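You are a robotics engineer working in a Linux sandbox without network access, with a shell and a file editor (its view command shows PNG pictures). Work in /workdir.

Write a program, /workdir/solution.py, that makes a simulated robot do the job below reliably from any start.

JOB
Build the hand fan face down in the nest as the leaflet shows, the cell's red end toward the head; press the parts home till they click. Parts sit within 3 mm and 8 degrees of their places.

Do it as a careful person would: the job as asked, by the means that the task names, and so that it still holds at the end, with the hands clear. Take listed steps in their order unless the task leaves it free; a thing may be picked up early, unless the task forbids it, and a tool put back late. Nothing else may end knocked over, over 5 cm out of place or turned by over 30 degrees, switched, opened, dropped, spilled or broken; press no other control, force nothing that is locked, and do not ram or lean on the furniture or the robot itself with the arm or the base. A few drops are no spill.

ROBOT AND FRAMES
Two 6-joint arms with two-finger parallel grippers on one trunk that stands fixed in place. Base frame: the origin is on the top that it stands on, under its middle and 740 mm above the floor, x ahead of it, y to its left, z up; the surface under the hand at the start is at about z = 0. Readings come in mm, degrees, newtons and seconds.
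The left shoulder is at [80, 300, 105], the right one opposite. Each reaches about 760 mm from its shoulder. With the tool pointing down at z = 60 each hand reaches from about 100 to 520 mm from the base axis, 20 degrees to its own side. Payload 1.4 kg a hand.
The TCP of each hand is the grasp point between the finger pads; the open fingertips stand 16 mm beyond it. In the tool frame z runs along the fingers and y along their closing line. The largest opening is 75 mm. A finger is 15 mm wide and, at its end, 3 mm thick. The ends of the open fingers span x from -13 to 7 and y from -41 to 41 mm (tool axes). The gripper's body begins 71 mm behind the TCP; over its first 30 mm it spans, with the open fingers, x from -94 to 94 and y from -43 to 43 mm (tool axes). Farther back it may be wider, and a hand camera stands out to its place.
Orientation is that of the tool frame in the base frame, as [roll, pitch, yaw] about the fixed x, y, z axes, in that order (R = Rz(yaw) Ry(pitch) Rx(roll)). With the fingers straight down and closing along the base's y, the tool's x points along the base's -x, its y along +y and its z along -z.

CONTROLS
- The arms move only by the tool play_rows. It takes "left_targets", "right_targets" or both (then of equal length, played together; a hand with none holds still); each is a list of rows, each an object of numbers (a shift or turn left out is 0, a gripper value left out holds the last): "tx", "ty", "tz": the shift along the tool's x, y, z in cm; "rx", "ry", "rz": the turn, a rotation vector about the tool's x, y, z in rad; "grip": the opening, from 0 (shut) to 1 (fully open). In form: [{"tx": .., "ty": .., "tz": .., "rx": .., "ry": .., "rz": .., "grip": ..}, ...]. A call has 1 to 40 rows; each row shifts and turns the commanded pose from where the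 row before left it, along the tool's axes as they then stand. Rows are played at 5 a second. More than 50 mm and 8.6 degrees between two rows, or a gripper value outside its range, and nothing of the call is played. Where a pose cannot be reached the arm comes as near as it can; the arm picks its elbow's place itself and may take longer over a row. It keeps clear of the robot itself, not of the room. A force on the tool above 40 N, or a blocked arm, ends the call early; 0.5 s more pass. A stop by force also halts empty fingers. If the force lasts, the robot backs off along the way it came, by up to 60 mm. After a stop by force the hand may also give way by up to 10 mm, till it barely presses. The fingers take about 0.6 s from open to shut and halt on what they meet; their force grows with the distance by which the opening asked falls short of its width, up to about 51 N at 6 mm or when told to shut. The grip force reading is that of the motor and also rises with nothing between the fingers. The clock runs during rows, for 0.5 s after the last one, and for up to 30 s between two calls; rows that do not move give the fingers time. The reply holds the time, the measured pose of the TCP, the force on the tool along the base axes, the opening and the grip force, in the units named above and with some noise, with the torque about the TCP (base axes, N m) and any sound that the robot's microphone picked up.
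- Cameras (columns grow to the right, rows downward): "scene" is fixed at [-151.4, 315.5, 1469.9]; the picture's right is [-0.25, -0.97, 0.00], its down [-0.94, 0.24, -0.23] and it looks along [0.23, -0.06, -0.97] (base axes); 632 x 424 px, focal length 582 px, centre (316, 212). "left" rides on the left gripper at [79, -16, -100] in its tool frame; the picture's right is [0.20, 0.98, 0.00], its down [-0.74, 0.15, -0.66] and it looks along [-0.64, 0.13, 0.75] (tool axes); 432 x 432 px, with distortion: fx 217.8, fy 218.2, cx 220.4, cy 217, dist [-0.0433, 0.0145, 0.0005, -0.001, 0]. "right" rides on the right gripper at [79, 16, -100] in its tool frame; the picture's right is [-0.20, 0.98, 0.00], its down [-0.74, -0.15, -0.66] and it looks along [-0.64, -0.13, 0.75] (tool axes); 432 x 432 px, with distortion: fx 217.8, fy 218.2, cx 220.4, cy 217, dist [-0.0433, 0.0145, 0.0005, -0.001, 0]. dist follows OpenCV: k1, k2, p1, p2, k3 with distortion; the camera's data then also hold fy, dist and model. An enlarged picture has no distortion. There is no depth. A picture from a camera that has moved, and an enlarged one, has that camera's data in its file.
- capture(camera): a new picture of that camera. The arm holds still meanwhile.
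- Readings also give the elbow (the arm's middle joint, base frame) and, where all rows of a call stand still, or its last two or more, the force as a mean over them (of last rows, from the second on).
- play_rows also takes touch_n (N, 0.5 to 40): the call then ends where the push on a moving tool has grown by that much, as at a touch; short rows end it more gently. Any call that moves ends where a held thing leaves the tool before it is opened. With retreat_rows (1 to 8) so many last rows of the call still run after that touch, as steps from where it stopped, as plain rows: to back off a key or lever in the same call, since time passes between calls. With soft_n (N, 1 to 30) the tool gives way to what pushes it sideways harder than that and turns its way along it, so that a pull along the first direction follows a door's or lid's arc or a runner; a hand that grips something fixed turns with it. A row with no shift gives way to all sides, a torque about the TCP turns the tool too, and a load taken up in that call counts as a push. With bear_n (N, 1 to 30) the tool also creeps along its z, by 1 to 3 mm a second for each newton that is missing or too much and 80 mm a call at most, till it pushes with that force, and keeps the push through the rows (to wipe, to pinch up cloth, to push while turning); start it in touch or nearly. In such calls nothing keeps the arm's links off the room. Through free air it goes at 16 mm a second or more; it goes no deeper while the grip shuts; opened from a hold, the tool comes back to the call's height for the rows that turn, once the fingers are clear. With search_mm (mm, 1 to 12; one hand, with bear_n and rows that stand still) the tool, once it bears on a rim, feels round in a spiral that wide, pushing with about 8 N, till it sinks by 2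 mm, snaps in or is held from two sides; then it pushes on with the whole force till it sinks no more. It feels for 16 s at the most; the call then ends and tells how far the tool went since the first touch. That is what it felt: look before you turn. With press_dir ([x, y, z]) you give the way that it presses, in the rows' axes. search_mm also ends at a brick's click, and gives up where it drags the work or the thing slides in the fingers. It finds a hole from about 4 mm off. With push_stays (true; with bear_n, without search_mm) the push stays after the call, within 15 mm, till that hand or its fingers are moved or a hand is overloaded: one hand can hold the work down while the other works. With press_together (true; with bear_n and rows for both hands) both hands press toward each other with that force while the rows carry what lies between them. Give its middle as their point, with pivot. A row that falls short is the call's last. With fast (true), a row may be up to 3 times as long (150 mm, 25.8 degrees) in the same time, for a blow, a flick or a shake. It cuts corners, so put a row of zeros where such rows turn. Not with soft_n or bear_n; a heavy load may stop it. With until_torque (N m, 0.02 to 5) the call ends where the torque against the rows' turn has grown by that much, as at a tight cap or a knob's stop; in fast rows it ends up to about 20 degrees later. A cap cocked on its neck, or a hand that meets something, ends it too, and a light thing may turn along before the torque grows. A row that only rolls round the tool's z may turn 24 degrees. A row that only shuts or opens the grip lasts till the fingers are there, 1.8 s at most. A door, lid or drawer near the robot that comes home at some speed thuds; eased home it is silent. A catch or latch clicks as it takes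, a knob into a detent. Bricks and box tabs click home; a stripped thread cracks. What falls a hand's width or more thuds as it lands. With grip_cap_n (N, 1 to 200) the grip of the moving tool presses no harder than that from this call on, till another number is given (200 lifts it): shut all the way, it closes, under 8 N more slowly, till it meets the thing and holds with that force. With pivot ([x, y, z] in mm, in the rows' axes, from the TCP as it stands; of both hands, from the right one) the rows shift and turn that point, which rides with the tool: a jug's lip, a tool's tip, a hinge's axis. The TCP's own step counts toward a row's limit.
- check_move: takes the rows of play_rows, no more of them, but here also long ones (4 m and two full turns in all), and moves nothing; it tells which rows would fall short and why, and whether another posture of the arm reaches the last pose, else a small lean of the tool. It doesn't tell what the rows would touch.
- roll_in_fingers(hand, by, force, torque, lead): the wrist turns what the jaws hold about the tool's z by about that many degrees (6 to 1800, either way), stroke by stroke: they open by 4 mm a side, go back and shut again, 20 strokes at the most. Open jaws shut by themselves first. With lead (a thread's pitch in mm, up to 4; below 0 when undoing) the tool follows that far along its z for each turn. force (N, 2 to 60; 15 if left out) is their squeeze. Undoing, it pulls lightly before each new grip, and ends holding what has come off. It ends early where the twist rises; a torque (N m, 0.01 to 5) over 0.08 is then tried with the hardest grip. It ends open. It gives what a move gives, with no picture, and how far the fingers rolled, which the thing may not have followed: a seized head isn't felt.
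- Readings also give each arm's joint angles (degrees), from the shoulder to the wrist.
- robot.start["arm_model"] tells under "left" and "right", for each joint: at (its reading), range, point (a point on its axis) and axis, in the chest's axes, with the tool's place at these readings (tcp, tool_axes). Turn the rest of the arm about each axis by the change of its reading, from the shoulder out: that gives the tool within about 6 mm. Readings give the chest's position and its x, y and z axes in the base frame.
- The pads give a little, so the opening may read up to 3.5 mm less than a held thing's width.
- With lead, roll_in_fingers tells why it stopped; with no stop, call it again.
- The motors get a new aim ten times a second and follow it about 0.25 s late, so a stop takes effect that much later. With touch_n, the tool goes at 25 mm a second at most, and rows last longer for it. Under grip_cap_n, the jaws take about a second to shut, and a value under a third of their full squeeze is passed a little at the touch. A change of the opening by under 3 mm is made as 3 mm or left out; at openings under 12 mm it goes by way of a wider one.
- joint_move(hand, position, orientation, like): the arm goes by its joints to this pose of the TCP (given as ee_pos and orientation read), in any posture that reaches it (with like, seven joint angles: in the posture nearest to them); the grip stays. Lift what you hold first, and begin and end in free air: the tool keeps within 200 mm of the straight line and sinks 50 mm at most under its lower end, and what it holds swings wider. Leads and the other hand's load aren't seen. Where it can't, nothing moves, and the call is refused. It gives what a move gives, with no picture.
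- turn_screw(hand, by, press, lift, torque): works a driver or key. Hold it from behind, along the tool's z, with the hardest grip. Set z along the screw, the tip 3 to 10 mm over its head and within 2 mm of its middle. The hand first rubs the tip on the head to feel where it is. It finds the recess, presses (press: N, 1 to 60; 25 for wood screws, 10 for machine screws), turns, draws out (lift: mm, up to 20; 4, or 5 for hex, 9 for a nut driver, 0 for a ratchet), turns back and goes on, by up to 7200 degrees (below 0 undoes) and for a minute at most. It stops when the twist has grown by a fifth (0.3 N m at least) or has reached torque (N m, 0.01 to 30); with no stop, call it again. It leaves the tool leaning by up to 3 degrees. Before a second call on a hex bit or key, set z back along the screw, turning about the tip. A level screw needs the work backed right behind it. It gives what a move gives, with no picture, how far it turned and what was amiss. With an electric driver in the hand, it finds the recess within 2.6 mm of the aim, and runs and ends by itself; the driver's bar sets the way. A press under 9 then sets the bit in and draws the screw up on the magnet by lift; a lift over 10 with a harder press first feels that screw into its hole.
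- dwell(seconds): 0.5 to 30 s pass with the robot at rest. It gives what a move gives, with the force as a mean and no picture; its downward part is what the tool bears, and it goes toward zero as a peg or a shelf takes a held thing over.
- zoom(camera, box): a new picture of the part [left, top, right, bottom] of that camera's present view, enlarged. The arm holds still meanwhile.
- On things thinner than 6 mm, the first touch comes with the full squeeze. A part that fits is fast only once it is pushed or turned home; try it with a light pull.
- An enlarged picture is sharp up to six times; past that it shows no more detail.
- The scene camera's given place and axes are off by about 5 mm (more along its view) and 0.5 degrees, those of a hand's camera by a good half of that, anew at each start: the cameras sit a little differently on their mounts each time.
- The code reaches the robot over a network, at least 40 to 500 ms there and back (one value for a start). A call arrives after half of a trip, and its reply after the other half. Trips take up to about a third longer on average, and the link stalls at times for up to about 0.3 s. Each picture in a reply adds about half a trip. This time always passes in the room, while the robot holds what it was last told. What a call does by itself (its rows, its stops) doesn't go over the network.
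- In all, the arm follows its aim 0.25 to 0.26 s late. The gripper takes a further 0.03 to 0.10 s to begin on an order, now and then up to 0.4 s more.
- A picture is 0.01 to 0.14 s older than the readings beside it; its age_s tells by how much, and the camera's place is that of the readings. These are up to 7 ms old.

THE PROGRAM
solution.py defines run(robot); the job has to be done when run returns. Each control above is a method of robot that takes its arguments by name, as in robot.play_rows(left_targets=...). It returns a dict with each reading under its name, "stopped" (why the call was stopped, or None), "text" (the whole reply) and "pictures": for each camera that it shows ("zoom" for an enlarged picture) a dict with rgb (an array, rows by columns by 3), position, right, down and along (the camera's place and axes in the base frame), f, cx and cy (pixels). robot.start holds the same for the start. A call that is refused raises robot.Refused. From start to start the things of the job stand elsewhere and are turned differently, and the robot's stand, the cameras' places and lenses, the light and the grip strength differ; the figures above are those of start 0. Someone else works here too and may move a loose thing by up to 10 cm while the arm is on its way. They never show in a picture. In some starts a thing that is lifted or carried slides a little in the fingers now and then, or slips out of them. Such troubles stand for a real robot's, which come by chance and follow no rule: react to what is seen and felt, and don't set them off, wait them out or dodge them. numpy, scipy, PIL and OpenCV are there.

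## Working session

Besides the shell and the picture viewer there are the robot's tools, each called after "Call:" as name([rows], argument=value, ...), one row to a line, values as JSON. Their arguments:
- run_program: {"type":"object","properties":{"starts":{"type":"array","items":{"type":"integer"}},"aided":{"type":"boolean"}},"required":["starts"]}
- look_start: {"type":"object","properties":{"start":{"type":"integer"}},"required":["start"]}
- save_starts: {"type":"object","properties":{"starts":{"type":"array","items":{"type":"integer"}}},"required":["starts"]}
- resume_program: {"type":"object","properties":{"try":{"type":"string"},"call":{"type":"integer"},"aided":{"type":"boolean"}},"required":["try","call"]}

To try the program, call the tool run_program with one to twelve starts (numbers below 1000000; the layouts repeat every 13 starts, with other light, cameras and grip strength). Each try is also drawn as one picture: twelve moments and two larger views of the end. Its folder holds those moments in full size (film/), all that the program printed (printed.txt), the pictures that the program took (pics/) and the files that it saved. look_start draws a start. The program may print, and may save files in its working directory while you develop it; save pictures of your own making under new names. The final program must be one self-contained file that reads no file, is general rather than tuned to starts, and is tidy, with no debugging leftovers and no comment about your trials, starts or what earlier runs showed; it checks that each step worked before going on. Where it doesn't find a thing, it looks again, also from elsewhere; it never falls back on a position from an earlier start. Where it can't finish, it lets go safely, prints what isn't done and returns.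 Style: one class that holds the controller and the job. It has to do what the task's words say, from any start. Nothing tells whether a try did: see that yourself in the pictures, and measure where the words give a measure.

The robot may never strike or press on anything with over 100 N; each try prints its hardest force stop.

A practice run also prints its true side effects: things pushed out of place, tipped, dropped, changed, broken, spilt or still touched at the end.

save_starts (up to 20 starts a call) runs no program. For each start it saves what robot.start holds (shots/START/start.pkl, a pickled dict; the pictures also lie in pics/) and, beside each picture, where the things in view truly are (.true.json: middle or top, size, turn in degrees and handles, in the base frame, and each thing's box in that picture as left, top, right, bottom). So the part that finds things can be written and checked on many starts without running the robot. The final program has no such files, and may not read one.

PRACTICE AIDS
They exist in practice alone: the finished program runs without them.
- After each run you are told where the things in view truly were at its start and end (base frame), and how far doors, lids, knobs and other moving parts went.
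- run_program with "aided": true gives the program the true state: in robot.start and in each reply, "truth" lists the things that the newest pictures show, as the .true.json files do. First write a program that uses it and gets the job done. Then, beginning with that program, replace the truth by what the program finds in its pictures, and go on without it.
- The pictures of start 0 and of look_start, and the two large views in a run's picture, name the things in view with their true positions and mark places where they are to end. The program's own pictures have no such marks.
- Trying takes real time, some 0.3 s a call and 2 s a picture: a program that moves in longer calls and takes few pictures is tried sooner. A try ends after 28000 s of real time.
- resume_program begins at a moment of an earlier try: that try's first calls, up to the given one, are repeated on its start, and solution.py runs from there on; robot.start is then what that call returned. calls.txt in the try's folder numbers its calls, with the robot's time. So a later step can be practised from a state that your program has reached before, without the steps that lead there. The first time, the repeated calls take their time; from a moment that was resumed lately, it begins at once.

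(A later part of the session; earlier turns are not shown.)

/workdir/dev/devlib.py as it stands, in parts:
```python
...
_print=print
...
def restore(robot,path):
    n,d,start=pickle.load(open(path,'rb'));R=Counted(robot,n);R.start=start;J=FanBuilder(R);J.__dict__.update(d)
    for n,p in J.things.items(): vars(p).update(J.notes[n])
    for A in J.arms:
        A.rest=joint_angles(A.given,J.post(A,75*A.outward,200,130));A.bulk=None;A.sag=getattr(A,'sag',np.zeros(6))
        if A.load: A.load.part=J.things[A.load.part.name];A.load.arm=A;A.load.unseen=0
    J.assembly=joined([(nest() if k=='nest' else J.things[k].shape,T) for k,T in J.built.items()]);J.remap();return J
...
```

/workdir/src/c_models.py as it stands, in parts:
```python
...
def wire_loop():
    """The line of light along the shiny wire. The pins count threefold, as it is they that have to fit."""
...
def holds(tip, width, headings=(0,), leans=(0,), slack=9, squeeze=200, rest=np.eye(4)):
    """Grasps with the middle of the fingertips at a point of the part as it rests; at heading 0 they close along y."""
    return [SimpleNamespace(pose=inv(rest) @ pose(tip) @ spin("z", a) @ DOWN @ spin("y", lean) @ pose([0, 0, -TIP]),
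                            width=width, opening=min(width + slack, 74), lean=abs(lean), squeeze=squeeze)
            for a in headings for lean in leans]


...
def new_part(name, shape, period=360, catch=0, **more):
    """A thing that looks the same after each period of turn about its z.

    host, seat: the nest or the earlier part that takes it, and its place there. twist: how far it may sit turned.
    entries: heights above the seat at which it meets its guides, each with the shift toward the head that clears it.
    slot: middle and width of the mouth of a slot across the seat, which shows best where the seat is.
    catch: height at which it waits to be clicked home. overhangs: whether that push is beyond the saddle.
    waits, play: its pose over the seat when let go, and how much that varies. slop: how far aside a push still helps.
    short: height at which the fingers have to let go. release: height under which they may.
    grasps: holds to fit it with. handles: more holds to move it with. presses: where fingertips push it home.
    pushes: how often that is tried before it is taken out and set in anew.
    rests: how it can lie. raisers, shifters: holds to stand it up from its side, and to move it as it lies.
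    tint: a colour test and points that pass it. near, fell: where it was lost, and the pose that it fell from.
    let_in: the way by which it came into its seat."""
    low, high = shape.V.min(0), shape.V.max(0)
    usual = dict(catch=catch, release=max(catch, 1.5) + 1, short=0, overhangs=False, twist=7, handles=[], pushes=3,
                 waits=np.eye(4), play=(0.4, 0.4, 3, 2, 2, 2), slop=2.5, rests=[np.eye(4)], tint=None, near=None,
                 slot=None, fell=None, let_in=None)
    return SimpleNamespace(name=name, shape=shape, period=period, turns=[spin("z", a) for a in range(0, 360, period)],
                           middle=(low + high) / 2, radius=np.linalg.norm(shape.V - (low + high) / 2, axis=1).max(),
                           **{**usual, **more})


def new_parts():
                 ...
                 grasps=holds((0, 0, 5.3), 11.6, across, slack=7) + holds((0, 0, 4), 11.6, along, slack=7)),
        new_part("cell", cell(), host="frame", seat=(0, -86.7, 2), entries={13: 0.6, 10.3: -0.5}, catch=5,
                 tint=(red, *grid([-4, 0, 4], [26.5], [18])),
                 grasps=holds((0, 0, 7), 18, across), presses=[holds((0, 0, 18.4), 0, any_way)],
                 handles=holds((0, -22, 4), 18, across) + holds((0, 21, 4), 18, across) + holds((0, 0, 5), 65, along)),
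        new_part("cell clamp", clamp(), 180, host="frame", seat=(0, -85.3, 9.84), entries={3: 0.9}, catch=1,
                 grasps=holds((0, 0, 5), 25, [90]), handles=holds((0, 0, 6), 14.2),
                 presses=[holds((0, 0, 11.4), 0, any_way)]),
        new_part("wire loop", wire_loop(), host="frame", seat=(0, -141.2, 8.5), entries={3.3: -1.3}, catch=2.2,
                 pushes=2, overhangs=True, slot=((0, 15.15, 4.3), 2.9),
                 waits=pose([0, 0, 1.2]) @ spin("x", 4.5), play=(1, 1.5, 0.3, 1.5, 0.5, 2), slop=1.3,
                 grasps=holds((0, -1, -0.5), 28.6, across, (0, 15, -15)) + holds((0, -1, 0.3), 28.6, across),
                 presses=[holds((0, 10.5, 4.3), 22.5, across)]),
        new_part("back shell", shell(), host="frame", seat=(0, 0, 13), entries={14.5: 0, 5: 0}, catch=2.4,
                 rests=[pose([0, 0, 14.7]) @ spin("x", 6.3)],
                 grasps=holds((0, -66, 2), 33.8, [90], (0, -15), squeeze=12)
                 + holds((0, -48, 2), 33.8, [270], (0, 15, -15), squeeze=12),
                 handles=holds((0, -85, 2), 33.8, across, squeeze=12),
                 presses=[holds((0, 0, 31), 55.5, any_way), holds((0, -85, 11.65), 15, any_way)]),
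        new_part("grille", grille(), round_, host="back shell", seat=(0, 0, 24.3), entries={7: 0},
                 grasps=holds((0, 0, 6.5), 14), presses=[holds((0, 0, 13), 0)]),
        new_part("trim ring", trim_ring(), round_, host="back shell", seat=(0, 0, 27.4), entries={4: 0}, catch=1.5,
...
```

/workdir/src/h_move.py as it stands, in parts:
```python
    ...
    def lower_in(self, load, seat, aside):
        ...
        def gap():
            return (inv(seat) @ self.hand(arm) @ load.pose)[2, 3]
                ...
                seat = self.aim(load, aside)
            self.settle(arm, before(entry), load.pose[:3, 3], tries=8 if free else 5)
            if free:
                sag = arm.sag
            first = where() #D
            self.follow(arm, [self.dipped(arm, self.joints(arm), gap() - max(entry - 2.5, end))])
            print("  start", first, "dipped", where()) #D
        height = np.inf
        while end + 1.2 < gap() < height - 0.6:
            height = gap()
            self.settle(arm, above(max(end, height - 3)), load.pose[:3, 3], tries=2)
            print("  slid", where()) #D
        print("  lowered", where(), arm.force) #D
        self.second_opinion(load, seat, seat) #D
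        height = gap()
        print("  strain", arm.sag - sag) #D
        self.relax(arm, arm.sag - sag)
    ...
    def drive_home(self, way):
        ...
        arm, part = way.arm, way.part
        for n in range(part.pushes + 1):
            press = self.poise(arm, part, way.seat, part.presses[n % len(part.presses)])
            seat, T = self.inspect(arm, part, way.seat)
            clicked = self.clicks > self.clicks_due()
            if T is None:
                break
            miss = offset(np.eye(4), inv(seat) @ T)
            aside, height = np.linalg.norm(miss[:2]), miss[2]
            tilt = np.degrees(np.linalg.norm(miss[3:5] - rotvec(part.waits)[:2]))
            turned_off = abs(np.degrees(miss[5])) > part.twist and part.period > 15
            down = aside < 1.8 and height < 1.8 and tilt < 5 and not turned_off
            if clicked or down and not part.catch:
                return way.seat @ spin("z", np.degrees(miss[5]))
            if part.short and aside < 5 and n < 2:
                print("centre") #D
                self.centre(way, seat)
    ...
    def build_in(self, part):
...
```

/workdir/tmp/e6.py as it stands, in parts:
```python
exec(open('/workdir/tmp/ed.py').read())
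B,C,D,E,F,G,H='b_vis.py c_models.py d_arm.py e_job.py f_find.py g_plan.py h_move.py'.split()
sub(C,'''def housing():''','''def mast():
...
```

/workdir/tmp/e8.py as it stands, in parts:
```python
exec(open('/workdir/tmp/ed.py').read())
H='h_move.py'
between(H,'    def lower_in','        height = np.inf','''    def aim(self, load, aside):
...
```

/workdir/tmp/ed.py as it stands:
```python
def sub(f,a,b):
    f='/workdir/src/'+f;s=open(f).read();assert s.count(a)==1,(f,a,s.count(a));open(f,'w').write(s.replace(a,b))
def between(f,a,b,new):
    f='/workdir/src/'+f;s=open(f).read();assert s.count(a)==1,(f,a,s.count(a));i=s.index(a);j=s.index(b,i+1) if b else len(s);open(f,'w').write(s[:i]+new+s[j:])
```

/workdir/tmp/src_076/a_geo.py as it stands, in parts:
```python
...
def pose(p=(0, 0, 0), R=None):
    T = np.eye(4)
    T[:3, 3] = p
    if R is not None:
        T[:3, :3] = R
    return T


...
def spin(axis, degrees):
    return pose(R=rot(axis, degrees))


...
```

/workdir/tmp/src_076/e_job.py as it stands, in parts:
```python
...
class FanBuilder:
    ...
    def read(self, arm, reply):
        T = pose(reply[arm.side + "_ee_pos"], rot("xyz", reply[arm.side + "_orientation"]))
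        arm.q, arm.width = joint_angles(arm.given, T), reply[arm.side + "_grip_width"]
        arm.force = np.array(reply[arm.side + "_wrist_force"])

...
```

View /workdir/tmp/m.png

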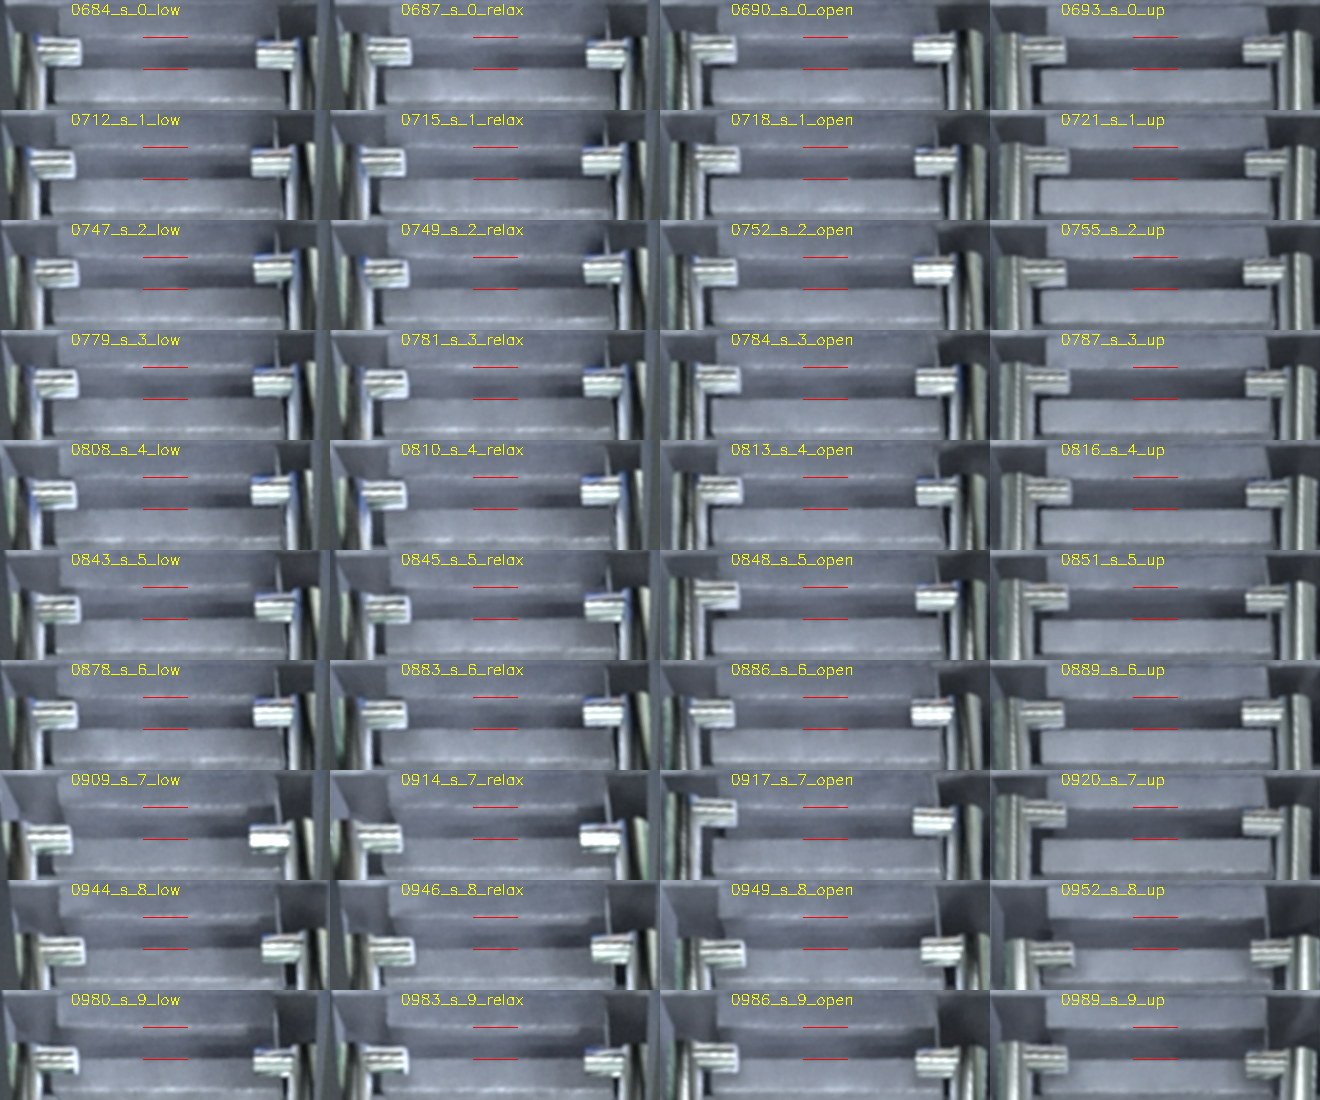

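```bash
cd /workdir; for s in 75 83; do echo == $s; awk '/^plan wire loop/{f=1} /built wire loop/{f=0} f' runs/076_start$s/log.txt | grep -v -E "settle|nest \[|work \[|strain|visual|steady" | cut -c1-170 | sed -n '12,48p'; done; grep placed runs/084_start76/log.txt
```

```text
== 75
  widths 27.4 27.4 
  placed [ 0.79  0.08  1.19  4.91 -0.19  0.91] 0.48 63.96 0.47 49.76 
  push 24 [ 1.25  0.08 -2.45] [ 1.3  0.  24.5]
  placed [ 1.    0.13  1.19  5.04 -0.14  0.63] 0.5 70.0 0.49 66.14 
  push 29 [ 0.08  1.05 -4.44] [ 0.6 -0.3 28.2]
  placed [ 1.36  0.31  1.19  5.06 -0.16  0.42] 0.51 72.24 0.48 53.86 
  grip 27.4 28.6 off [-0.02 -0.02  0.28] [ 0.37 -0.01  1.52]
  in hand [ 0.4   0.13 -0.06  0.09 -0.59  0.17] 0.45 22.13 0.29 4.94 
== checkpoint 774 over wire loop t 1406 cpu 100
  in hand [ 0.02  0.    0.01  0.01 -0.03 -0.05] 0.48 26.12 0.48 25.49 
  in hand [ 0.08 -0.01  0.06  0.05 -0.03 -0.21] 0.51 29.07 0.38 14.58 
  start [ 1.05 -0.9   5.38] dipped [ 0.44 -1.66  3.89]
  slid [ 0.28 -2.13  3.46]
  lowered [ 0.28 -2.13  3.46] [0.2 0.8 4.8]
  relaxed [ 0.27 -2.5   3.83] [0.2 0.  2.2]
  widths 27.4 27.4 
  in hand [ 0.01 -0.01  0.01  0.04 -0.   -0.15] 0.46 23.76 0.35 12.13 
  in hand [-0.02  0.02 -0.02  0.02 -0.01  0.01] 0.46 23.92 0.41 18.04 
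  start [ 0.51 -0.58  5.47] dipped [ 0.01 -1.14  4.2 ]
  slid [ 0.1  -2.2   3.38]
  slid [-0.25 -3.32  2.67]
  lowered [-0.25 -3.32  2.67] [ 0.1 -0.4  5.8]
  relaxed [-0.27 -4.3   3.53] [0.5 0.9 0.9]
  widths 27.4 27.4 
  placed [  0.18  -6.59   2.1  -10.5    3.12   1.47] 0.29 12.6 0.42 44.79 ASKEW
  grip 27.4 28.6 off [ 0.02 -0.04  0.  ] [-1.24 -1.41 -0.65]
  in hand [ 0.26 -1.44  3.3  -0.17 11.52 -0.13] 0.21 -3.08 0.41 17.86 SLID
== checkpoint 831 over wire loop t 1513 cpu 105
  in hand [0. 0. 0. 0. 0. 0.] 0.06 -19.97 0.32 7.48 
  in hand [0. 0. 0. 0. 0. 0.] 0.02 -24.15 0.34 9.57 
  start [ 0.34 -0.66  5.03] dipped [-0.47 -1.61  2.04]
  lowered [-0.47 -1.61  2.04] [-0.2  0.5 -0.9]
  relaxed [-0.58 -1.83  1.81] [ 1.5  0.6 -0.9]
  widths 27.4 27.1 
  placed [ 0.81  0.3   1.21  4.41 -0.   -0.16] 0.06 -52.42 0.27 4.86 
TROUBLE the wire loop is not in its seat
== checkpoint 851 trouble t 1552 cpu 108
== 83
  placed [-0.7   0.08  1.2   5.04 -0.12 -1.52] 0.48 65.04 0.47 50.07 
  push 24 [ 0.56  1.73 -2.84] [ 0.  -0.7 22.7]
  placed [-0.81 -0.06  1.2   5.14 -0.07 -2.07] 0.49 69.07 0.42 49.71 
  push 29 [-1.49  2.14 -5.  ] [ 0.8 -0.3 25.4]
  placed [-0.76  0.06  1.2   4.92 -0.03 -1.91] 0.49 68.92 0.48 52.62 
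  grip 27.2 28.6 off [-0.19 -0.12  0.11] [ 0.09 -0.42  0.75]
  in hand [-0.21 -0.42  0.16 -0.57 -0.76 -0.17] 0.56 33.47 0.55 30.93 
== checkpoint 756 over wire loop t 1231 cpu 103
  in hand [ 0.12 -0.02  0.09  0.01 -0.04 -0.11] 0.49 26.62 0.41 19.25 
TROUBLE the wire loop slipped out of the fingers
== checkpoint 761 trouble t 1238 cpu 104
doubt [192.18 175.     8.  ] 50
  heap 728 0.33 [[0.99, -0.02, -0.13, 235.04], [-0.01, 0.98, -0.2, 177.5], [0.13, 0.2, 0.97, 30.59]]
doubt [272.18 175.     8.  ] 50
  pedestal [('wire loop', 0.05)]
doubt [192.18 255.     8.  ] 50
doubt [112.18 175.     8.  ] 50
  heap 728 0.37 [[0.99, -0.17, -0.0, 180.78], [0.15, 0.87, -0.48, 177.63], [0.08, 0.47, 0.88, 28.06]]
doubt [192.18  95.     8.  ] 50
doubt [266.26 358.18  13.93] 20
  pedestal [('wire loop', 0.04)]
  pedestal [('wire loop', 0.01)]
  pedestal [('wire loop', 0.06)]
doubt [279.01 406.53  14.  ] 20
  pedestal [('wire loop', 0.06)]
doubt [291.76 454.88  14.07] 20
  pedestal [('wire loop', 0.16)]
doubt [266.26 358.18  13.93] 20
  pedestal [('wire loop', 0.11)]
  pedestal [('wire loop', 0.11)]
  pedestal [('wire loop', 0.1)]
doubt [279.01 406.53  14.  ] 20
  pedestal [('wire loop', 0.14)]
  pedestal [('wire loop', 0.11)]
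  pedestal [('wire loop', 0.1)]
doubt [291.76 454.88  14.07] 20
  pedestal [('wire loop', 0.14)]
  placed [ 0.07  0.6   1.21  4.35 -0.01 -0.01] 0.56 86.46 0.55 85.49 
  placed [-0.08  0.44  1.21  4.22 -0.14 -1.13] 0.52 75.21 0.52 76.21 
  placed [0.2  0.43 1.21 4.11 0.02 0.16] 0.52 74.91 0.51 72.69 
  placed [ 0.04  0.45  1.21  4.25 -0.11 -1.2 ] 0.49 66.77 0.27 6.06 
  placed [ 0.05  0.36  1.21  3.96 -0.13 -1.24] 0.47 62.6 0.44 52.03 
  placed [ 0.17  0.74  1.21  4.28 -0.   -0.58] 0.55 83.98 0.54 80.12 
  placed [0.28 0.23 1.2  3.79 0.01 0.18] 0.46 58.27 0.39 35.11 
  placed [-0.46  0.84  1.21  4.11 -0.03 -2.33] 0.52 75.87 0.29 7.88 
  placed [ 0.83 -1.65  1.18  5.02  0.01  0.43] 0.6 99.18 0.51 73.46 
  placed [-0.14 -1.51  1.19  4.61 -0.1  -1.2 ] 0.54 81.31 0.57 89.51 
```

```bash
cd /workdir; cat src/f_find.py | sed -n '60,210p'; cat src/g_plan.py
```

```text
                covered = silhouette(view, part.shape, seen.T)
                hull = cv2.fillConvexPoly(covered * 0, cv2.convexHull(cv2.findNonZero(covered)), 1)
                explained = cv2.dilate(hull, round_kernel(5))[blob.mask].mean()
                filled = 1 - bare[covered > 0].mean()
                print("   ", part.name, "%.2f %.2f %.2f z%.1f" % (seen.met, explained, filled, seen.T[2, 3] - rest[2, 3])) #D
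                if explained > 0.7 and filled > 0.3:
                    options.append((seen.met + explained + filled / 2, part, at_height(view, part, seen.T, rest[2, 3])))
        if not options:
            return False
        score, part, T = max(options, key=lambda o: o[0])
        if part.name not in self.places or score > part.score - 0.15:
            self.places[part.name], part.score = T, score
            print("found", part.name, T[:3, 3], round(heading(T)), round(score, 2)) #D
        return True

    def fixed(self):
        return [(self.assembly, self.nest)]

    def scan(self, arm, tried):
        """Takes a wide look and a close one at everything new in it. What stays unclear is noted as a doubt."""
        view = self.look(arm)
        self.note_mat(view, 650)
        self.remap()
        self.keep(view, "wide") #D
        for blob in self.blobs(view):
            if blob.cut or sum(np.linalg.norm(blob.point - point) < 12 for point in tried) > 2:
                self.doubts.append((blob.point, blob.radius))
                continue
            near = self.look(arm, blob.point, 1.25 * blob.radius + 15)
            self.keep(near, "blob") #D
            print("  blob", blob.point, round(blob.radius, 1)) #D
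            tried.append(blob.point)
            close = [other for other in self.blobs(near) if np.linalg.norm(other.point - blob.point) < blob.radius]
            if close and not self.identify(near, close[0]):
                self.doubts.append((blob.point, blob.radius))
        if "pallet" in self.places:
            self.scan_pallet(arm, view)
        self.remap()
        for part in self.missing():
            if part.fell is not None and unscreened(view, part.near + grid([-30, 30], [-30, 30], [-15])).all():
                self.scan_heap(arm, part)

    def scan_pallet(self, arm, view):
        for point in apply(self.places["pallet"], grid(PEDESTALS, [0], [14])):
            missing = [part for part in self.missing() if part.name in ("cooler tile", "driver board", "wire loop")]
            if not missing or any(np.linalg.norm(T[:3, 3] - point) < 10 for T in self.places.values()):
                continue
            self.doubts.append((point, 20))
            if unscreened(view, point + grid([-20, 20], [-20, 20], [0])).all():
                near = self.look(arm, point, 30)
                self.keep(near, "pedestal") #D
                fits = [(self.locate(near, part, self.lying_at(part, point, np.eye(4), 14), 8), part)
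                        for part in missing]
                seen, part = max(fits, key=lambda f: f[0].met)
                print("  pedestal", [(f[1].name, round(float(f[0].met), 2)) for f in fits]) #D
                if seen.met > 0.46:
                    self.places[part.name], part.score = at_height(near, part, seen.T, 14), 2

    def scan_heap(self, arm, part):
        """Seeks a fallen part below where it fell: it may lie askew and on top of other things."""
        under = self.maps[0][cells(part.near + grid(range(-30, 31, 6), range(-30, 31, 6), [0]))]
        levels = np.unique(np.round(np.percentile(under[under < 80], (10, 50, 90)) / 8)) * 8
        view = self.look(arm, [*part.near[:2], levels.mean() + part.middle[2]], part.radius + 45)
        self.keep(view, "heap " + part.name, near=part.near) #D
        nest_pose, _ = self.seat_in(view, part, np.eye(4), ())
        view = ignoring(view, [(self.assembly, nest_pose), *self.standing(without=("nest",))])
        lean, fell = min(20, 500 / part.radius), heading(part.fell)
        tilts = [spin("z", a) @ spin("x", lean) @ spin("z", -a) for a in range(0, 360, 60)]
        poses = [pose(apply(T, part.middle)) @ tilt @ pose(-apply(T, part.middle)) @ T
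                 for rest in part.rests for level in levels for T in self.lying_at(part, part.near, rest, level)
                 if part.radius < 30 or abs(wrap(heading(T) - fell, part.period)) < 25 for tilt in [np.eye(4), *tilts]]
        seen = self.locate(view, part, poses, 40, (5, 5, 5, 8, 8, 6), tries=12)
        print("  heap", len(poses), seen.met, seen.T is not None and seen.T[:3].round(2).tolist()) #D
        if seen.met > 0.42:
            T = landed(view, part, seen.T, self.maps[0])
            print("  landed", T[:3, 3]) #D
            if abs(T[2, 3] - seen.T[2, 3]) < 7:
                self.places[part.name], part.score = T, 1.5
                self.remap()

    def missing(self):
        return [part for part in self.parts if part.name not in self.places and part.name not in self.built]

    def explained(self, point):
        """Whether a part is known to lie at the point."""
        boxes = [(self.things[name], apply(inv(T), point)) for name, T in self.places.items()
                 if name != "pallet" or point[2] < 13]
        return any((np.abs(X - part.middle) < np.ptp(part.shape.V, axis=0) / 2 + 12).all() for part, X in boxes)

    def look_down_on(self, point, radius, before):
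        """Brings a hand to where its camera sees the point steeply, and not from where it was seen before."""
        options = []
        for arm in self.arms:
            ring = point + min(radius + 10, 70) * np.array([(1, 0, 0), (0, 1, 0), (-1, 0, 0), (0, -1, 0)])
            for q in self.views_of(arm, ring, -0.15, 500):
                ray = (tool_pose(arm.build, q) @ arm.mount)[:3, 3] - point
                novelty = min([np.linalg.norm(ray + point - eye) for eye in before], default=150)
                merit = unit(ray)[2] - np.linalg.norm(ray) / 1500 + min(novelty, 150) / 500 - 0.1 * arm.parked
                options.append((merit, arm, tool_pose(arm.build, q)))
        for _, arm, T in sorted(options, key=lambda o: -o[0])[:3]:
            if self.reach(arm, T):
                self.grip(arm, 0)
                return arm
        return None

    def clear_up(self, wanted, tried):
        """Takes a better look at each doubtful place, twice at most, till the wanted parts are found."""
        visits = []
        while self.doubts and len(visits) < 16 and any(part.name not in self.places for part in wanted):
            point, radius = self.doubts.pop(0)
            before = [eye for place, eye in visits if np.linalg.norm(place - point) < 45]
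            if len(before) < 2 and not self.explained(point):
                print("doubt", point, radius) #D
                arm = self.look_down_on(point, radius, before)
                if arm:
                    visits.append((point, (self.hand(arm) @ arm.mount)[:3, 3]))
                    self.scan(arm, tried)
        self.doubts = []

    def survey(self):
        """Sweeps the hands' cameras over the bench till all parts are found."""
        tried = []
        for arm in self.arms:
            bearings = np.arange(-60, 101, 26) * arm.outward
            posts = [self.post(arm, b, 170, 150) for b in bearings]
            for T in posts + [self.post(arm, b, 250, 220, 24) for b in bearings[::-1]]:
                if self.missing() and self.airy(arm, joint_angles(arm.build, T), 12) and self.reach(arm, T):
                    self.grip(arm, 0)
                    self.scan(arm, tried)
            self.doubts.sort(key=lambda doubt: np.linalg.norm(doubt[0] - self.nest[:3, 3]))
            self.clear_up(self.missing(), tried)

    def forget(self, part, point, fell=None):
        """Notes that a part has to be sought again, beginning at the point; it may have fallen from a pose."""
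        part.near, part.fell, part.let_in = point, part.fell if fell is None else fell, None
        gone = [part.name]
        if point[2] > 10 and "pallet" in self.places and part.name in self.places:
            gone += [name for name, T in self.places.items() if name == "pallet" or abs(T[2, 3] - 14) < 0.1]
        self.places = {name: T for name, T in self.places.items() if name not in gone}

    def seek(self, part):
        """Looks for a part round where it last was, then all over the bench."""
        if part.near is not None:
            around = np.array([(0, 0), (80, 0), (0, 80), (-80, 0), (0, -80)])
            self.doubts = [(np.append(part.near[:2] + step, 8), 50) for step in around]
            self.clear_up([part], [])
        if part.name not in self.places and part.searches < 2:
            part.searches += 1
            self.survey()
        if part.name not in self.places:
            raise RuntimeError("the %s is not to be seen" % part.name)

    # ------------------------------------------------------------ choosing hand and grasp

    def comfort(self, arm, T, opening, slack=0):
        """How much room the arm has at a pose: 0 where it cannot be taken, 1 where there is plenty.

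        The slack (mm) is taken off the margins that are kept from the robot's own limits."""
        q = joint_angles(arm.build, T)
        over = self.eased(arm, raised(T, 45))
        joints = min(room_in_joints(arm, q), room_in_joints(arm, over))
        if joints < 2.5:
            return 0
        near = min(room_from_self(arm, q, opening), room_from_self(arm, over, opening)) + slack
        if near < 4:
            return 0
        body = next((share for margin, share in ((21, 1), (12, 0.8), (6, 0.4))
                     if self.body_room(arm, q, T, opening, margin) + slack > 6), 0)
        tips = body and next((share for margin, share in ((6, 1), (3, 0.9), (1, 0.5))
                              if self.finger_room(T, opening, margin) > 1), 0)
        failures = sum(np.abs(offset(T, F) * [1, 1, 1, 40, 40, 40]).max() < 10 for F in self.failed)
        return 0.5 ** failures * body * tips * min(1, near / 15) * min(1, 0.6 + joints / 25) * (1 - abs(q[5]) / 900)

    def best_turn(self, arm, part, T, grasp, opening):
        """The most comfortable of the poses that look the same as T, for this grasp."""
        turns = part.turns if upright(T) else [np.eye(4)]
        return max(((self.comfort(arm, T @ S @ grasp.pose, opening), T @ S) for S in turns), key=lambda o: o[0])

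    def seat_of(self, part):
        return self.built[part.host] @ pose(part.seat)

    def puts(self, part):
        """Hands and grasps that can bring the part to its seat, with their comfort and the seat's turn."""
        self.remap(without=(part.name, "nest"))
        options = [(arm, grasp, *self.best_turn(arm, part, self.nest @ self.seat_of(part), grasp, grasp.width + 5))
                   for arm in self.arms for grasp in part.grasps]
        self.remap(without=(part.name,))
        return [(arm, grasp, ease * (1 - grasp.lean / 60), seat) for arm, grasp, ease, seat in options if ease]

    def direct(self, part, T, puts):
        """The best way from the pose T straight into the seat."""
        options = [SimpleNamespace(ease=ease * pick, part=part, arm=arm, grasp=grasp, start=start,
                                   seat=inv(self.nest) @ seat)
                   for arm, grasp, ease, seat in puts if upright(T)
                   for pick, start in [self.best_turn(arm, part, T, grasp, grasp.opening)] if pick]
        return max(options, key=lambda o: o.ease, default=None)

    def free_spots(self, part, origin):
        """Bare places on the mat for a part, the handiest first."""
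        bare = ndimage.binary_closing(self.mat, iterations=8) & (self.maps[0][::MAT_CELL, ::MAT_CELL] < 0)
        room = ndimage.distance_transform_edt(bare)[::5, ::5] * MAT_CELL - part.radius
        points = mat_points()[::5, ::5]
        merit = np.minimum(room, 40) * 6 - np.abs(np.linalg.norm(points[..., :2] - self.arms[0].base, axis=-1) - 260)
        merit -= 0.3 * sum(np.linalg.norm(points - T[:3, 3], axis=-1) for T in (origin, self.nest))
        return points[room > 12][np.argsort(-merit[room > 12])]

    def carries(self, part, T):
        """Sets of grasps that move a part lying at T, each with the poses in which it is then let go and rests."""
        standing = part.rests[0]
        if upright(T) or len(part.rests) == 1:
            straight_down = [grasp for grasp in (*part.grasps, *part.handles) if not grasp.lean]
            leaned = [leaning(grasp, lean) for grasp in straight_down for lean in (0, 15, -15, 28, -28, 36)]
            ways = [(leaned, standing, standing)]
        else:
            ways = [(part.raisers, spin("x", 26), standing), (part.shifters, part.rests[1], part.rests[1])]
        return ways + [([narrowed(grasp) for grasp in grasps], held, rest) for grasps, held, rest in ways]

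    def picks(self, part, T, grasps):
        """The ways to take the part at T with one of the grasps, the best first."""
        ways = [SimpleNamespace(ease=ease * (1 - grasp.lean / 90), part=part, arm=arm, grasp=grasp, start=start,
                                seat=None)
                for arm in self.arms for grasp in grasps
                for ease, start in [self.best_turn(arm, part, T, grasp, grasp.opening)] if ease]
        return sorted(ways, key=lambda way: -way.ease)

    def relay(self, part, T, puts):
        """The best way to a spot on the mat from which the part gets on: upright, or in reach of a good grasp."""
        for grasps, held, rest in self.carries(part, T):
            for way in self.picks(part, T, grasps)[:6]:
                if self.choose_spot(part, way, held, rest, puts):
                    return way
        return None

    def choose_spot(self, part, way, held, rest, puts):
        """Adds to a way the pose in which the part is let go and the one in which it comes to rest."""
        options = []
        tips = apply(held @ way.grasp.pose, both_fingers(way.grasp.opening))
        lift = max(-apply(held, part.shape.V)[:, 2].min(), 0.6 - tips[:, 2].min())
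        for spot in self.free_spots(part, way.start):
            if len(options) > 25:
                break
            for a in range(0, 360, 30):
                place = pose(spot) @ spin("z", a) @ pose([*-apply(rest, part.middle)[:2], 0])
                low = raised(place @ held, lift)
                ease = self.comfort(way.arm, low @ way.grasp.pose, way.grasp.opening)
                if ease > 0.5 and upright(rest):
                    onward = self.direct(part, place @ rest, puts)
                    options += [(ease * onward.ease, low, place @ rest)] if onward else []
                elif ease > 0.5:
                    onward = max(self.comfort(self.arms[0], place @ rest @ grasp.pose, grasp.opening)
                                 for grasp in part.raisers)
                    options += [(ease * onward, low, place @ rest)] if onward else []
        if options:
            _, way.low, way.rest = max(options, key=lambda o: o[0])
        return bool(options)

    def fallen_in(self, part, T, puts):
        """The way for a part that already lies about in its seat, if it does."""
        for arm, grasp, ease, seat in sorted(puts, key=lambda put: -put[2]):
            for S in part.turns:
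                miss = offset(seat, T @ S)
                if np.linalg.norm(miss[:2]) < 4 and miss[2] < 8 and abs(np.degrees(miss[5])) < 9:
                    del self.places[part.name]
                    return SimpleNamespace(ease=1, part=part, arm=arm, grasp=grasp, start=None,
                                           seat=inv(self.nest) @ seat)
        return None

    def plan(self, part):
        """The best next way for a loose part, if a grasp reaches it."""
        puts, T = self.puts(part), self.places[part.name]
        way = self.fallen_in(part, T, puts) or self.direct(part, T, puts)
        if way is None or way.ease < 0.12:
            way = self.relay(part, T, puts) or way
        self.remap()
        return way

    def pointings(self, arm, point, leans, asides):
        """Poses that set a shut hand's lowest corner on a point, each with that corner."""
        tips = grid([0, -6.3, 6.5], [0], [TIP])
        for lean, aside, roll in grid(leans, asides, range(-90, 91, 30)):
            T = self.post(arm, self.bearing(arm, point), 0, 0, lean) @ spin("x", aside) @ spin("z", roll)
            corner = tips[np.argmin(np.round(tips @ T[2, :3] / 2))]
            T[:3, 3] += point - apply(T, corner)
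            yield T, corner

    def ways_off(self, part, T):
        """Shifts along the mat that bring a part within reach of a grasp, the best first."""
        V, gains = apply(T, part.shape.V), []
        for shift in [rot("z", a) @ [length, 0, 0] for a in range(0, 360, 20) for length in (40, 75)]:
            if max(self.maps[0][cells(V + share * shift)].max() for share in np.arange(0.15, 1.21, 0.15)) < 1:
                ways = self.picks(part, pose(shift) @ T, self.carries(part, T)[-1][0])
                gains += [(way.ease / (shift @ shift), shift) for way in ways[:1]]
        return [shift for _, shift in sorted(gains, key=lambda gain: -gain[0])]

    def plan_nudge(self, part):
        """A push that brings a part within reach of a grasp: hand, first pose, corner and shift.

        The fingertips start low and well behind the part or, where there is no room for that, closer and higher."""
        T, shut, angles = self.places[part.name], both_fingers(0), range(-60, 61, 15)
        V, middle, maps = apply(T, part.shape.V), apply(T, part.middle), self.maps
        self.remap(without=(part.name,))
        shifts, best = self.ways_off(part, T)[:12], [0]
        for gap, height, margin in ((12, 2, 3), (5, middle[2], 1), (1, 1.4 * middle[2], 0)):
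            for shift in shifts:
                point = np.append((middle + unit(shift) * (((V - middle) @ unit(shift)).min() - gap))[:2], height)
                options = [(-P[2, 2] * min(self.comfort(arm, pose(share * shift) @ P, 0, 2) for share in (0, 0.5, 1)),
                            arm, P, corner, 1.2 * shift)
                           for arm in self.arms for P, corner in self.pointings(arm, point, angles, angles)
                           if headroom(maps[margin], apply(P, shut)) > 0 and self.comfort(arm, P, 0, 2)]
                best = max([best, *options], key=lambda option: option[0])
                if best[0] > 0.25:
                    break
            if best[0] > 0.25:
                break
        self.remap()
        if not best[0]:
            raise RuntimeError("no grasp reaches the " + part.name)
        return best[1:]
```

```bash
cd /workdir; python3 - <<'E'
exec(open('tmp/ed.py').read())
between('c_models.py','        new_part("wire loop"','        new_part("back shell"','''        new_part("wire loop", wire_loop(), host="frame", seat=(0, -141.2, 8.5), slot=((0, 15.15, 4.3), 2.9),
                 entries={3.3: -0.5}, slides=False, release=5.5, catch=2.2, pushes=2, overhangs=True, slop=1.4,
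                 waits=pose([0, 0.3, 1.2]) @ spin("x", 4.5), play=(1, 1.5, 0.3, 1.5, 0.5, 2),
                 grasps=holds((0, -1, -0.5), 28.6, across, (0, 15, -15)) + holds((0, -1, 0.3), 28.6, across),
                 presses=[holds((0, 10.5, 4.3), 22.5, across)]),
''')
sub('c_models.py','''    catch: height at which''','''    slides: whether it may be worked on down along the guides where it stops on them.
    catch: height at which''')
sub('c_models.py','''slot=None, fell=None''','''slot=None, slides=True, fell=None''')
sub('h_move.py','while end + 1.2 < gap()','while part.slides and end + 1.2 < gap()')
sub('h_move.py','aside, height = np.linalg.norm(miss[:2]), miss[2]','aside, height = np.linalg.norm(miss[:2] - part.waits[:2, 3]), miss[2]')
E
cat > tmp/body.py <<'E'
def run(robot):
    J=restore(robot,'/workdir/runs/076_start76/cp_0670_over_wire_loop.pk')
    J.build_in(J.things['wire loop'])
    _print(''.join(l for l in open('log.txt') if l.startswith(('  start','  lowered','  placed','  push','TROU'))))
E
./mk tmp/body.py; ls runs/076_start83/my | grep heap
```

```text
built
0767_heap_wire_loop.json
0767_heap_wire_loop.png
0783_heap_wire_loop.json
0783_heap_wire_loop.png
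0841_heap_wire_loop.json
0841_heap_wire_loop.png
0849_heap_wire_loop.json
0849_heap_wire_loop.png
0861_heap_wire_loop.json
0861_heap_wire_loop.png
```

Call:
resume_program(try="076_start76", call=670)

```text
start 76: the program ran to its end; ended at 851 s after 42 calls; force stops 0; side effects: none; picture: runs/085_start76/film.png
truly, at the start (base frame, mm): front housing middle [439.0, 216.0, 13.0], turned -7.0 degrees; round grille middle [135.0, 9.0, 6.0], turned -172.0 degrees; copper heat sink middle [246.0, 263.0, 5.0], turned -56.0 degrees; small motor middle [120.0, 234.0, 8.0], turned -175.0 degrees; small rotor middle [280.0, 344.0, 8.0], turned 137.0 degrees; bare frame middle [382.0, 417.0, 9.0], turned 7.0 degrees; driver board middle [187.0, 377.0, 19.0], turned -88.0 degrees; banded cell middle [332.0, 264.0, 9.0], turned 24.0 degrees; cell clamp middle [211.0, -151.0, 6.0], turned -110.0 degrees; wire loop middle [188.0, 327.0, 16.0], turned -88.0 degrees; open back shell middle [389.0, 43.0, 17.0], turned -13.0 degrees; trim ring middle [139.0, 114.0, 5.0], turned -117.0 degrees; carton of trim rings middle [599.0, -345.0, 55.0], turned -88.0 degrees; hand fan leaflet middle [604.0, 189.0, 133.0], turned -87.0 degrees; carton of rotors middle [593.0, -155.0, 85.0], turned -89.0 degrees; parts pallet middle [187.0, 377.0, 8.0], turned -88.0 degrees
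truly, at the end (base frame, mm): front housing middle [332.0, 176.0, 23.0], turned -90.0 degrees; round grille middle [135.0, 9.0, 6.0], turned -172.0 degrees; copper heat sink middle [332.0, 176.0, 24.0], turned -1.0 degrees; small motor middle [332.0, 176.0, 34.0], turned -17.0 degrees; small rotor middle [332.0, 176.0, 46.0], turned 132.0 degrees; bare frame middle [281.0, 175.0, 32.0], turned -90.0 degrees; driver board middle [291.0, 175.0, 37.0], turned -91.0 degrees; banded cell middle [246.0, 175.0, 34.0], turned -91.0 degrees; cell clamp middle [247.0, 175.0, 39.0], turned -90.0 degrees; wire loop middle [193.0, 175.0, 34.0], turned -89.0 degrees; open back shell middle [389.0, 43.0, 17.0], turned -13.0 degrees; trim ring middle [139.0, 114.0, 5.0], turned -117.0 degrees; parts pallet middle [187.0, 377.0, 8.0], turned -88.0 degrees; hand fan leaflet middle [604.0, 189.0, 133.0], turned -87.0 degrees
  start [0.69 0.25 4.85] dipped [ 0.08 -0.01  3.17]
  lowered [ 0.08 -0.01  3.17] [0.4 1.2 3.4]
  placed [ 0.27  0.73  1.2   5.11 -0.05  0.24] 0.46 59.8 0.41 36.98 
  push 19 [-0.3   0.24 -3.82] [ 0.4 -1.2 15.8]
```

Call:
resume_program(try="076_start76", call=670)

```text
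start 76: the program ran to its end; ended at 850 s after 42 calls; force stops 0; side effects: none; picture: runs/086_start76/film.png
truly, at the start (base frame, mm): front housing middle [439.0, 216.0, 13.0], turned -7.0 degrees; round grille middle [135.0, 9.0, 6.0], turned -172.0 degrees; copper heat sink middle [246.0, 263.0, 5.0], turned -56.0 degrees; small motor middle [120.0, 234.0, 8.0], turned -175.0 degrees; small rotor middle [280.0, 344.0, 8.0], turned 137.0 degrees; bare frame middle [382.0, 417.0, 9.0], turned 7.0 degrees; driver board middle [187.0, 377.0, 19.0], turned -88.0 degrees; banded cell middle [332.0, 264.0, 9.0], turned 24.0 degrees; cell clamp middle [211.0, -151.0, 6.0], turned -110.0 degrees; wire loop middle [188.0, 327.0, 16.0], turned -88.0 degrees; open back shell middle [389.0, 43.0, 17.0], turned -13.0 degrees; trim ring middle [139.0, 114.0, 5.0], turned -117.0 degrees; carton of trim rings middle [599.0, -345.0, 55.0], turned -88.0 degrees; hand fan leaflet middle [604.0, 189.0, 133.0], turned -87.0 degrees; carton of rotors middle [593.0, -155.0, 85.0], turned -89.0 degrees; parts pallet middle [187.0, 377.0, 8.0], turned -88.0 degrees
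truly, at the end (base frame, mm): front housing middle [332.0, 175.0, 23.0], turned -90.0 degrees; round grille middle [135.0, 9.0, 6.0], turned -172.0 degrees; copper heat sink middle [332.0, 175.0, 24.0], turned -1.0 degrees; small motor middle [332.0, 175.0, 34.0], turned -17.0 degrees; small rotor middle [332.0, 175.0, 46.0], turned 132.0 degrees; bare frame middle [281.0, 175.0, 32.0], turned -90.0 degrees; driver board middle [291.0, 175.0, 37.0], turned -91.0 degrees; banded cell middle [246.0, 175.0, 34.0], turned -91.0 degrees; cell clamp middle [247.0, 175.0, 39.0], turned -90.0 degrees; wire loop middle [192.0, 174.0, 34.0], turned -88.0 degrees; open back shell middle [389.0, 43.0, 17.0], turned -13.0 degrees; trim ring middle [139.0, 114.0, 5.0], turned -117.0 degrees; parts pallet middle [187.0, 377.0, 8.0], turned -88.0 degrees; hand fan leaflet middle [604.0, 189.0, 133.0], turned -87.0 degrees
  start [0.59 0.48 5.67] dipped [ 0.18 -0.23  3.48]
  lowered [ 0.18 -0.23  3.48] [1.  1.7 3.1]
  placed [ 0.25  0.66  1.19  4.54 -0.19 -0.63] 0.4 42.67 0.38 38.05 
  push 19 [ 0.6   0.77 -3.66] [ 0.9  1.  15.5]
```

Call:
resume_program(try="076_start76", call=670)

```text
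start 76: the program ran to its end; ended at 850 s after 43 calls; force stops 0; side effects: none; picture: runs/087_start76/film.png
truly, at the start (base frame, mm): front housing middle [439.0, 216.0, 13.0], turned -7.0 degrees; round grille middle [135.0, 9.0, 6.0], turned -172.0 degrees; copper heat sink middle [246.0, 263.0, 5.0], turned -56.0 degrees; small motor middle [120.0, 234.0, 8.0], turned -175.0 degrees; small rotor middle [280.0, 344.0, 8.0], turned 137.0 degrees; bare frame middle [382.0, 417.0, 9.0], turned 7.0 degrees; driver board middle [187.0, 377.0, 19.0], turned -88.0 degrees; banded cell middle [332.0, 264.0, 9.0], turned 24.0 degrees; cell clamp middle [211.0, -151.0, 6.0], turned -110.0 degrees; wire loop middle [188.0, 327.0, 16.0], turned -88.0 degrees; open back shell middle [389.0, 43.0, 17.0], turned -13.0 degrees; trim ring middle [139.0, 114.0, 5.0], turned -117.0 degrees; carton of trim rings middle [599.0, -345.0, 55.0], turned -88.0 degrees; hand fan leaflet middle [604.0, 189.0, 133.0], turned -87.0 degrees; carton of rotors middle [593.0, -155.0, 85.0], turned -89.0 degrees; parts pallet middle [187.0, 377.0, 8.0], turned -88.0 degrees
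truly, at the end (base frame, mm): front housing middle [332.0, 175.0, 23.0], turned -90.0 degrees; round grille middle [135.0, 9.0, 6.0], turned -172.0 degrees; copper heat sink middle [332.0, 175.0, 24.0], turned -1.0 degrees; small motor middle [332.0, 175.0, 34.0], turned -17.0 degrees; small rotor middle [332.0, 175.0, 46.0], turned 132.0 degrees; bare frame middle [281.0, 175.0, 32.0], turned -90.0 degrees; driver board middle [291.0, 175.0, 37.0], turned -91.0 degrees; banded cell middle [246.0, 175.0, 34.0], turned -91.0 degrees; cell clamp middle [247.0, 175.0, 39.0], turned -90.0 degrees; wire loop middle [192.0, 175.0, 34.0], turned -91.0 degrees; open back shell middle [389.0, 43.0, 17.0], turned -13.0 degrees; trim ring middle [139.0, 114.0, 5.0], turned -117.0 degrees; parts pallet middle [187.0, 377.0, 8.0], turned -88.0 degrees; hand fan leaflet middle [604.0, 189.0, 133.0], turned -87.0 degrees
  start [0.75 0.27 5.46] dipped [ 0.34 -0.5   3.77]
  lowered [ 0.34 -0.5   3.77] [-0.9  0.2  4.4]
  placed [ 0.26  0.85  1.2   5.27 -0.11 -0.1 ] 0.48 66.19 0.46 51.95 
  push 19 [ 0.02  0.71 -3.74] [ 0.7  0.5 19. ]
```

```bash
cd /workdir; d=runs/076_start83/my; python3 tmp/mont.py tmp/m2.png 3 480 $d/0767_heap*.png $d/0783_heap*.png $d/0841_heap*.png; sed -n 1,60p src/f_find.py; grep -h -B1 -A1 "slipped\|fingers missed" runs/0{55,62,76}_*/log.txt | grep TROUBLE | sort | uniq -c; grep -l "slipped" runs/0{36,39,53,55,62,76}_*/log.txt
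```

```text
    # ------------------------------------------------------------ finding the parts

    def blobs(self, view):
        """Patches on the mat that nothing known accounts for, the largest first."""
        uv = np.stack(np.meshgrid(*map(np.arange, view.size)), -1)
        floor, bare = ground(view, uv), green(view)
        scale = view.f / max(np.linalg.norm(floor[len(uv) // 2, len(uv) // 2] - view.T[:3, 3]), 1)
        brush = round_kernel(int(np.clip(2.5 * scale, 2, 8)))
        hidden = screened(view)
        hidden[[0, -1]] = hidden[:, [0, -1]] = 1
        known = self.no_mat[cells(floor)] | (np.linalg.norm(floor - view.T[:3, 3], axis=-1) > 700)
        for shape, T in [(self.mast, np.eye(4)), *self.standing()]:
            known |= silhouette(view, shape, T)
        dark = view.smooth.max(2) < 110
        for arm in self.arms:
            known |= dark & (np.abs(floor[..., :2] - arm.base) < (42, 106)).all(-1)
        hidden, known = cv2.dilate(hidden, round_kernel(3)), cv2.dilate(known, brush)
        odd = cv2.morphologyEx(np.uint8(~bare) & ~(hidden | known), cv2.MORPH_OPEN, np.ones((2, 2)))
        count, labels, stats, _ = cv2.connectedComponentsWithStats(cv2.morphologyEx(odd, cv2.MORPH_CLOSE, brush))
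        found = []
        for k in 1 + np.flatnonzero(stats[1:, 4] > 20):
            mask = np.uint8(labels == k)
            centre, size = cv2.minEnclosingCircle(cv2.findNonZero(mask))
            point = ground(view, centre, 8)
            scale = pixels_per_mm(view, point)
            border = cv2.dilate(mask, round_kernel(2)) > mask
            sized = 6 < size / scale < 130 and stats[k, 4] / scale ** 2 > 60
            if sized and known[border].mean() < 0.45 and bare[border].mean() > 0.3:
                found.append(SimpleNamespace(mask=mask > 0, centre=centre, point=point, radius=size / scale,
                                             cut=hidden[border].mean() > 0.03))
        return sorted(found, key=lambda blob: -blob.radius)

    def locate(self, view, part, poses, radius, sigma=(5, 5, 1.5, 1, 1, 6), screens=(), tries=4):
        """The best fit of a part near one of the poses."""
        cell = max(0.7, part.radius / 35, 1.3 * part.shape.gleam)
        guesses = [T for T in search(view, part.shape, poses, radius, cell, screens, 4 * tries) if tinted(view, part, T)]
        return best_fit(view, part.shape, guesses[:tries], sigma, 1.2 * cell, screens, count=600)

    def lying_at(self, part, point, rest, height):
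        """Poses of a part at rest with its middle over the point, turned every way."""
        middle = apply(rest, part.middle)
        period = part.period if upright(rest) else 360
        step = 15 if period == 15 else int(np.clip(150 / part.radius, 4, 10))
        over = pose([*-middle[:2], 0]) @ rest
        return [pose([*point[:2], height]) @ spin("z", a) @ over for a in range(0, period, step)]

    def identify(self, view, blob):
        """Notes which thing the blob is and where that lies; tells whether it is a thing of the job."""
        bare, options = green(view), []
        for part in self.things.values():
            if part.name in self.built or not 0.6 < part.radius / blob.radius < 2:
                continue
            for rest in part.rests:
                point = ground(view, blob.centre, apply(rest, part.middle)[2])
                poses = self.lying_at(part, point, rest, 0)
                seen = self.locate(view, part, poses, 5 + 0.3 * part.radius, screens=self.fixed())
                if seen.met < 0.42 or abs(seen.T[2, 3] - rest[2, 3]) > 9:
                    continue
                covered = silhouette(view, part.shape, seen.T)
      1 TROUBLE the back shell slipped out of the fingers
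      1 TROUBLE the fingers missed the back shell
      1 TROUBLE the fingers missed the front housing
      1 TROUBLE the fingers missed the wire loop
      1 TROUBLE the heat sink slipped out of the fingers
      1 TROUBLE the wire loop slipped out of the fingers
runs/036_start15/log.txt
runs/036_start23/log.txt
runs/039_start31/log.txt
runs/039_start36/log.txt
runs/055_start60/log.txt
runs/076_start81/log.txt
runs/076_start83/log.txt
```

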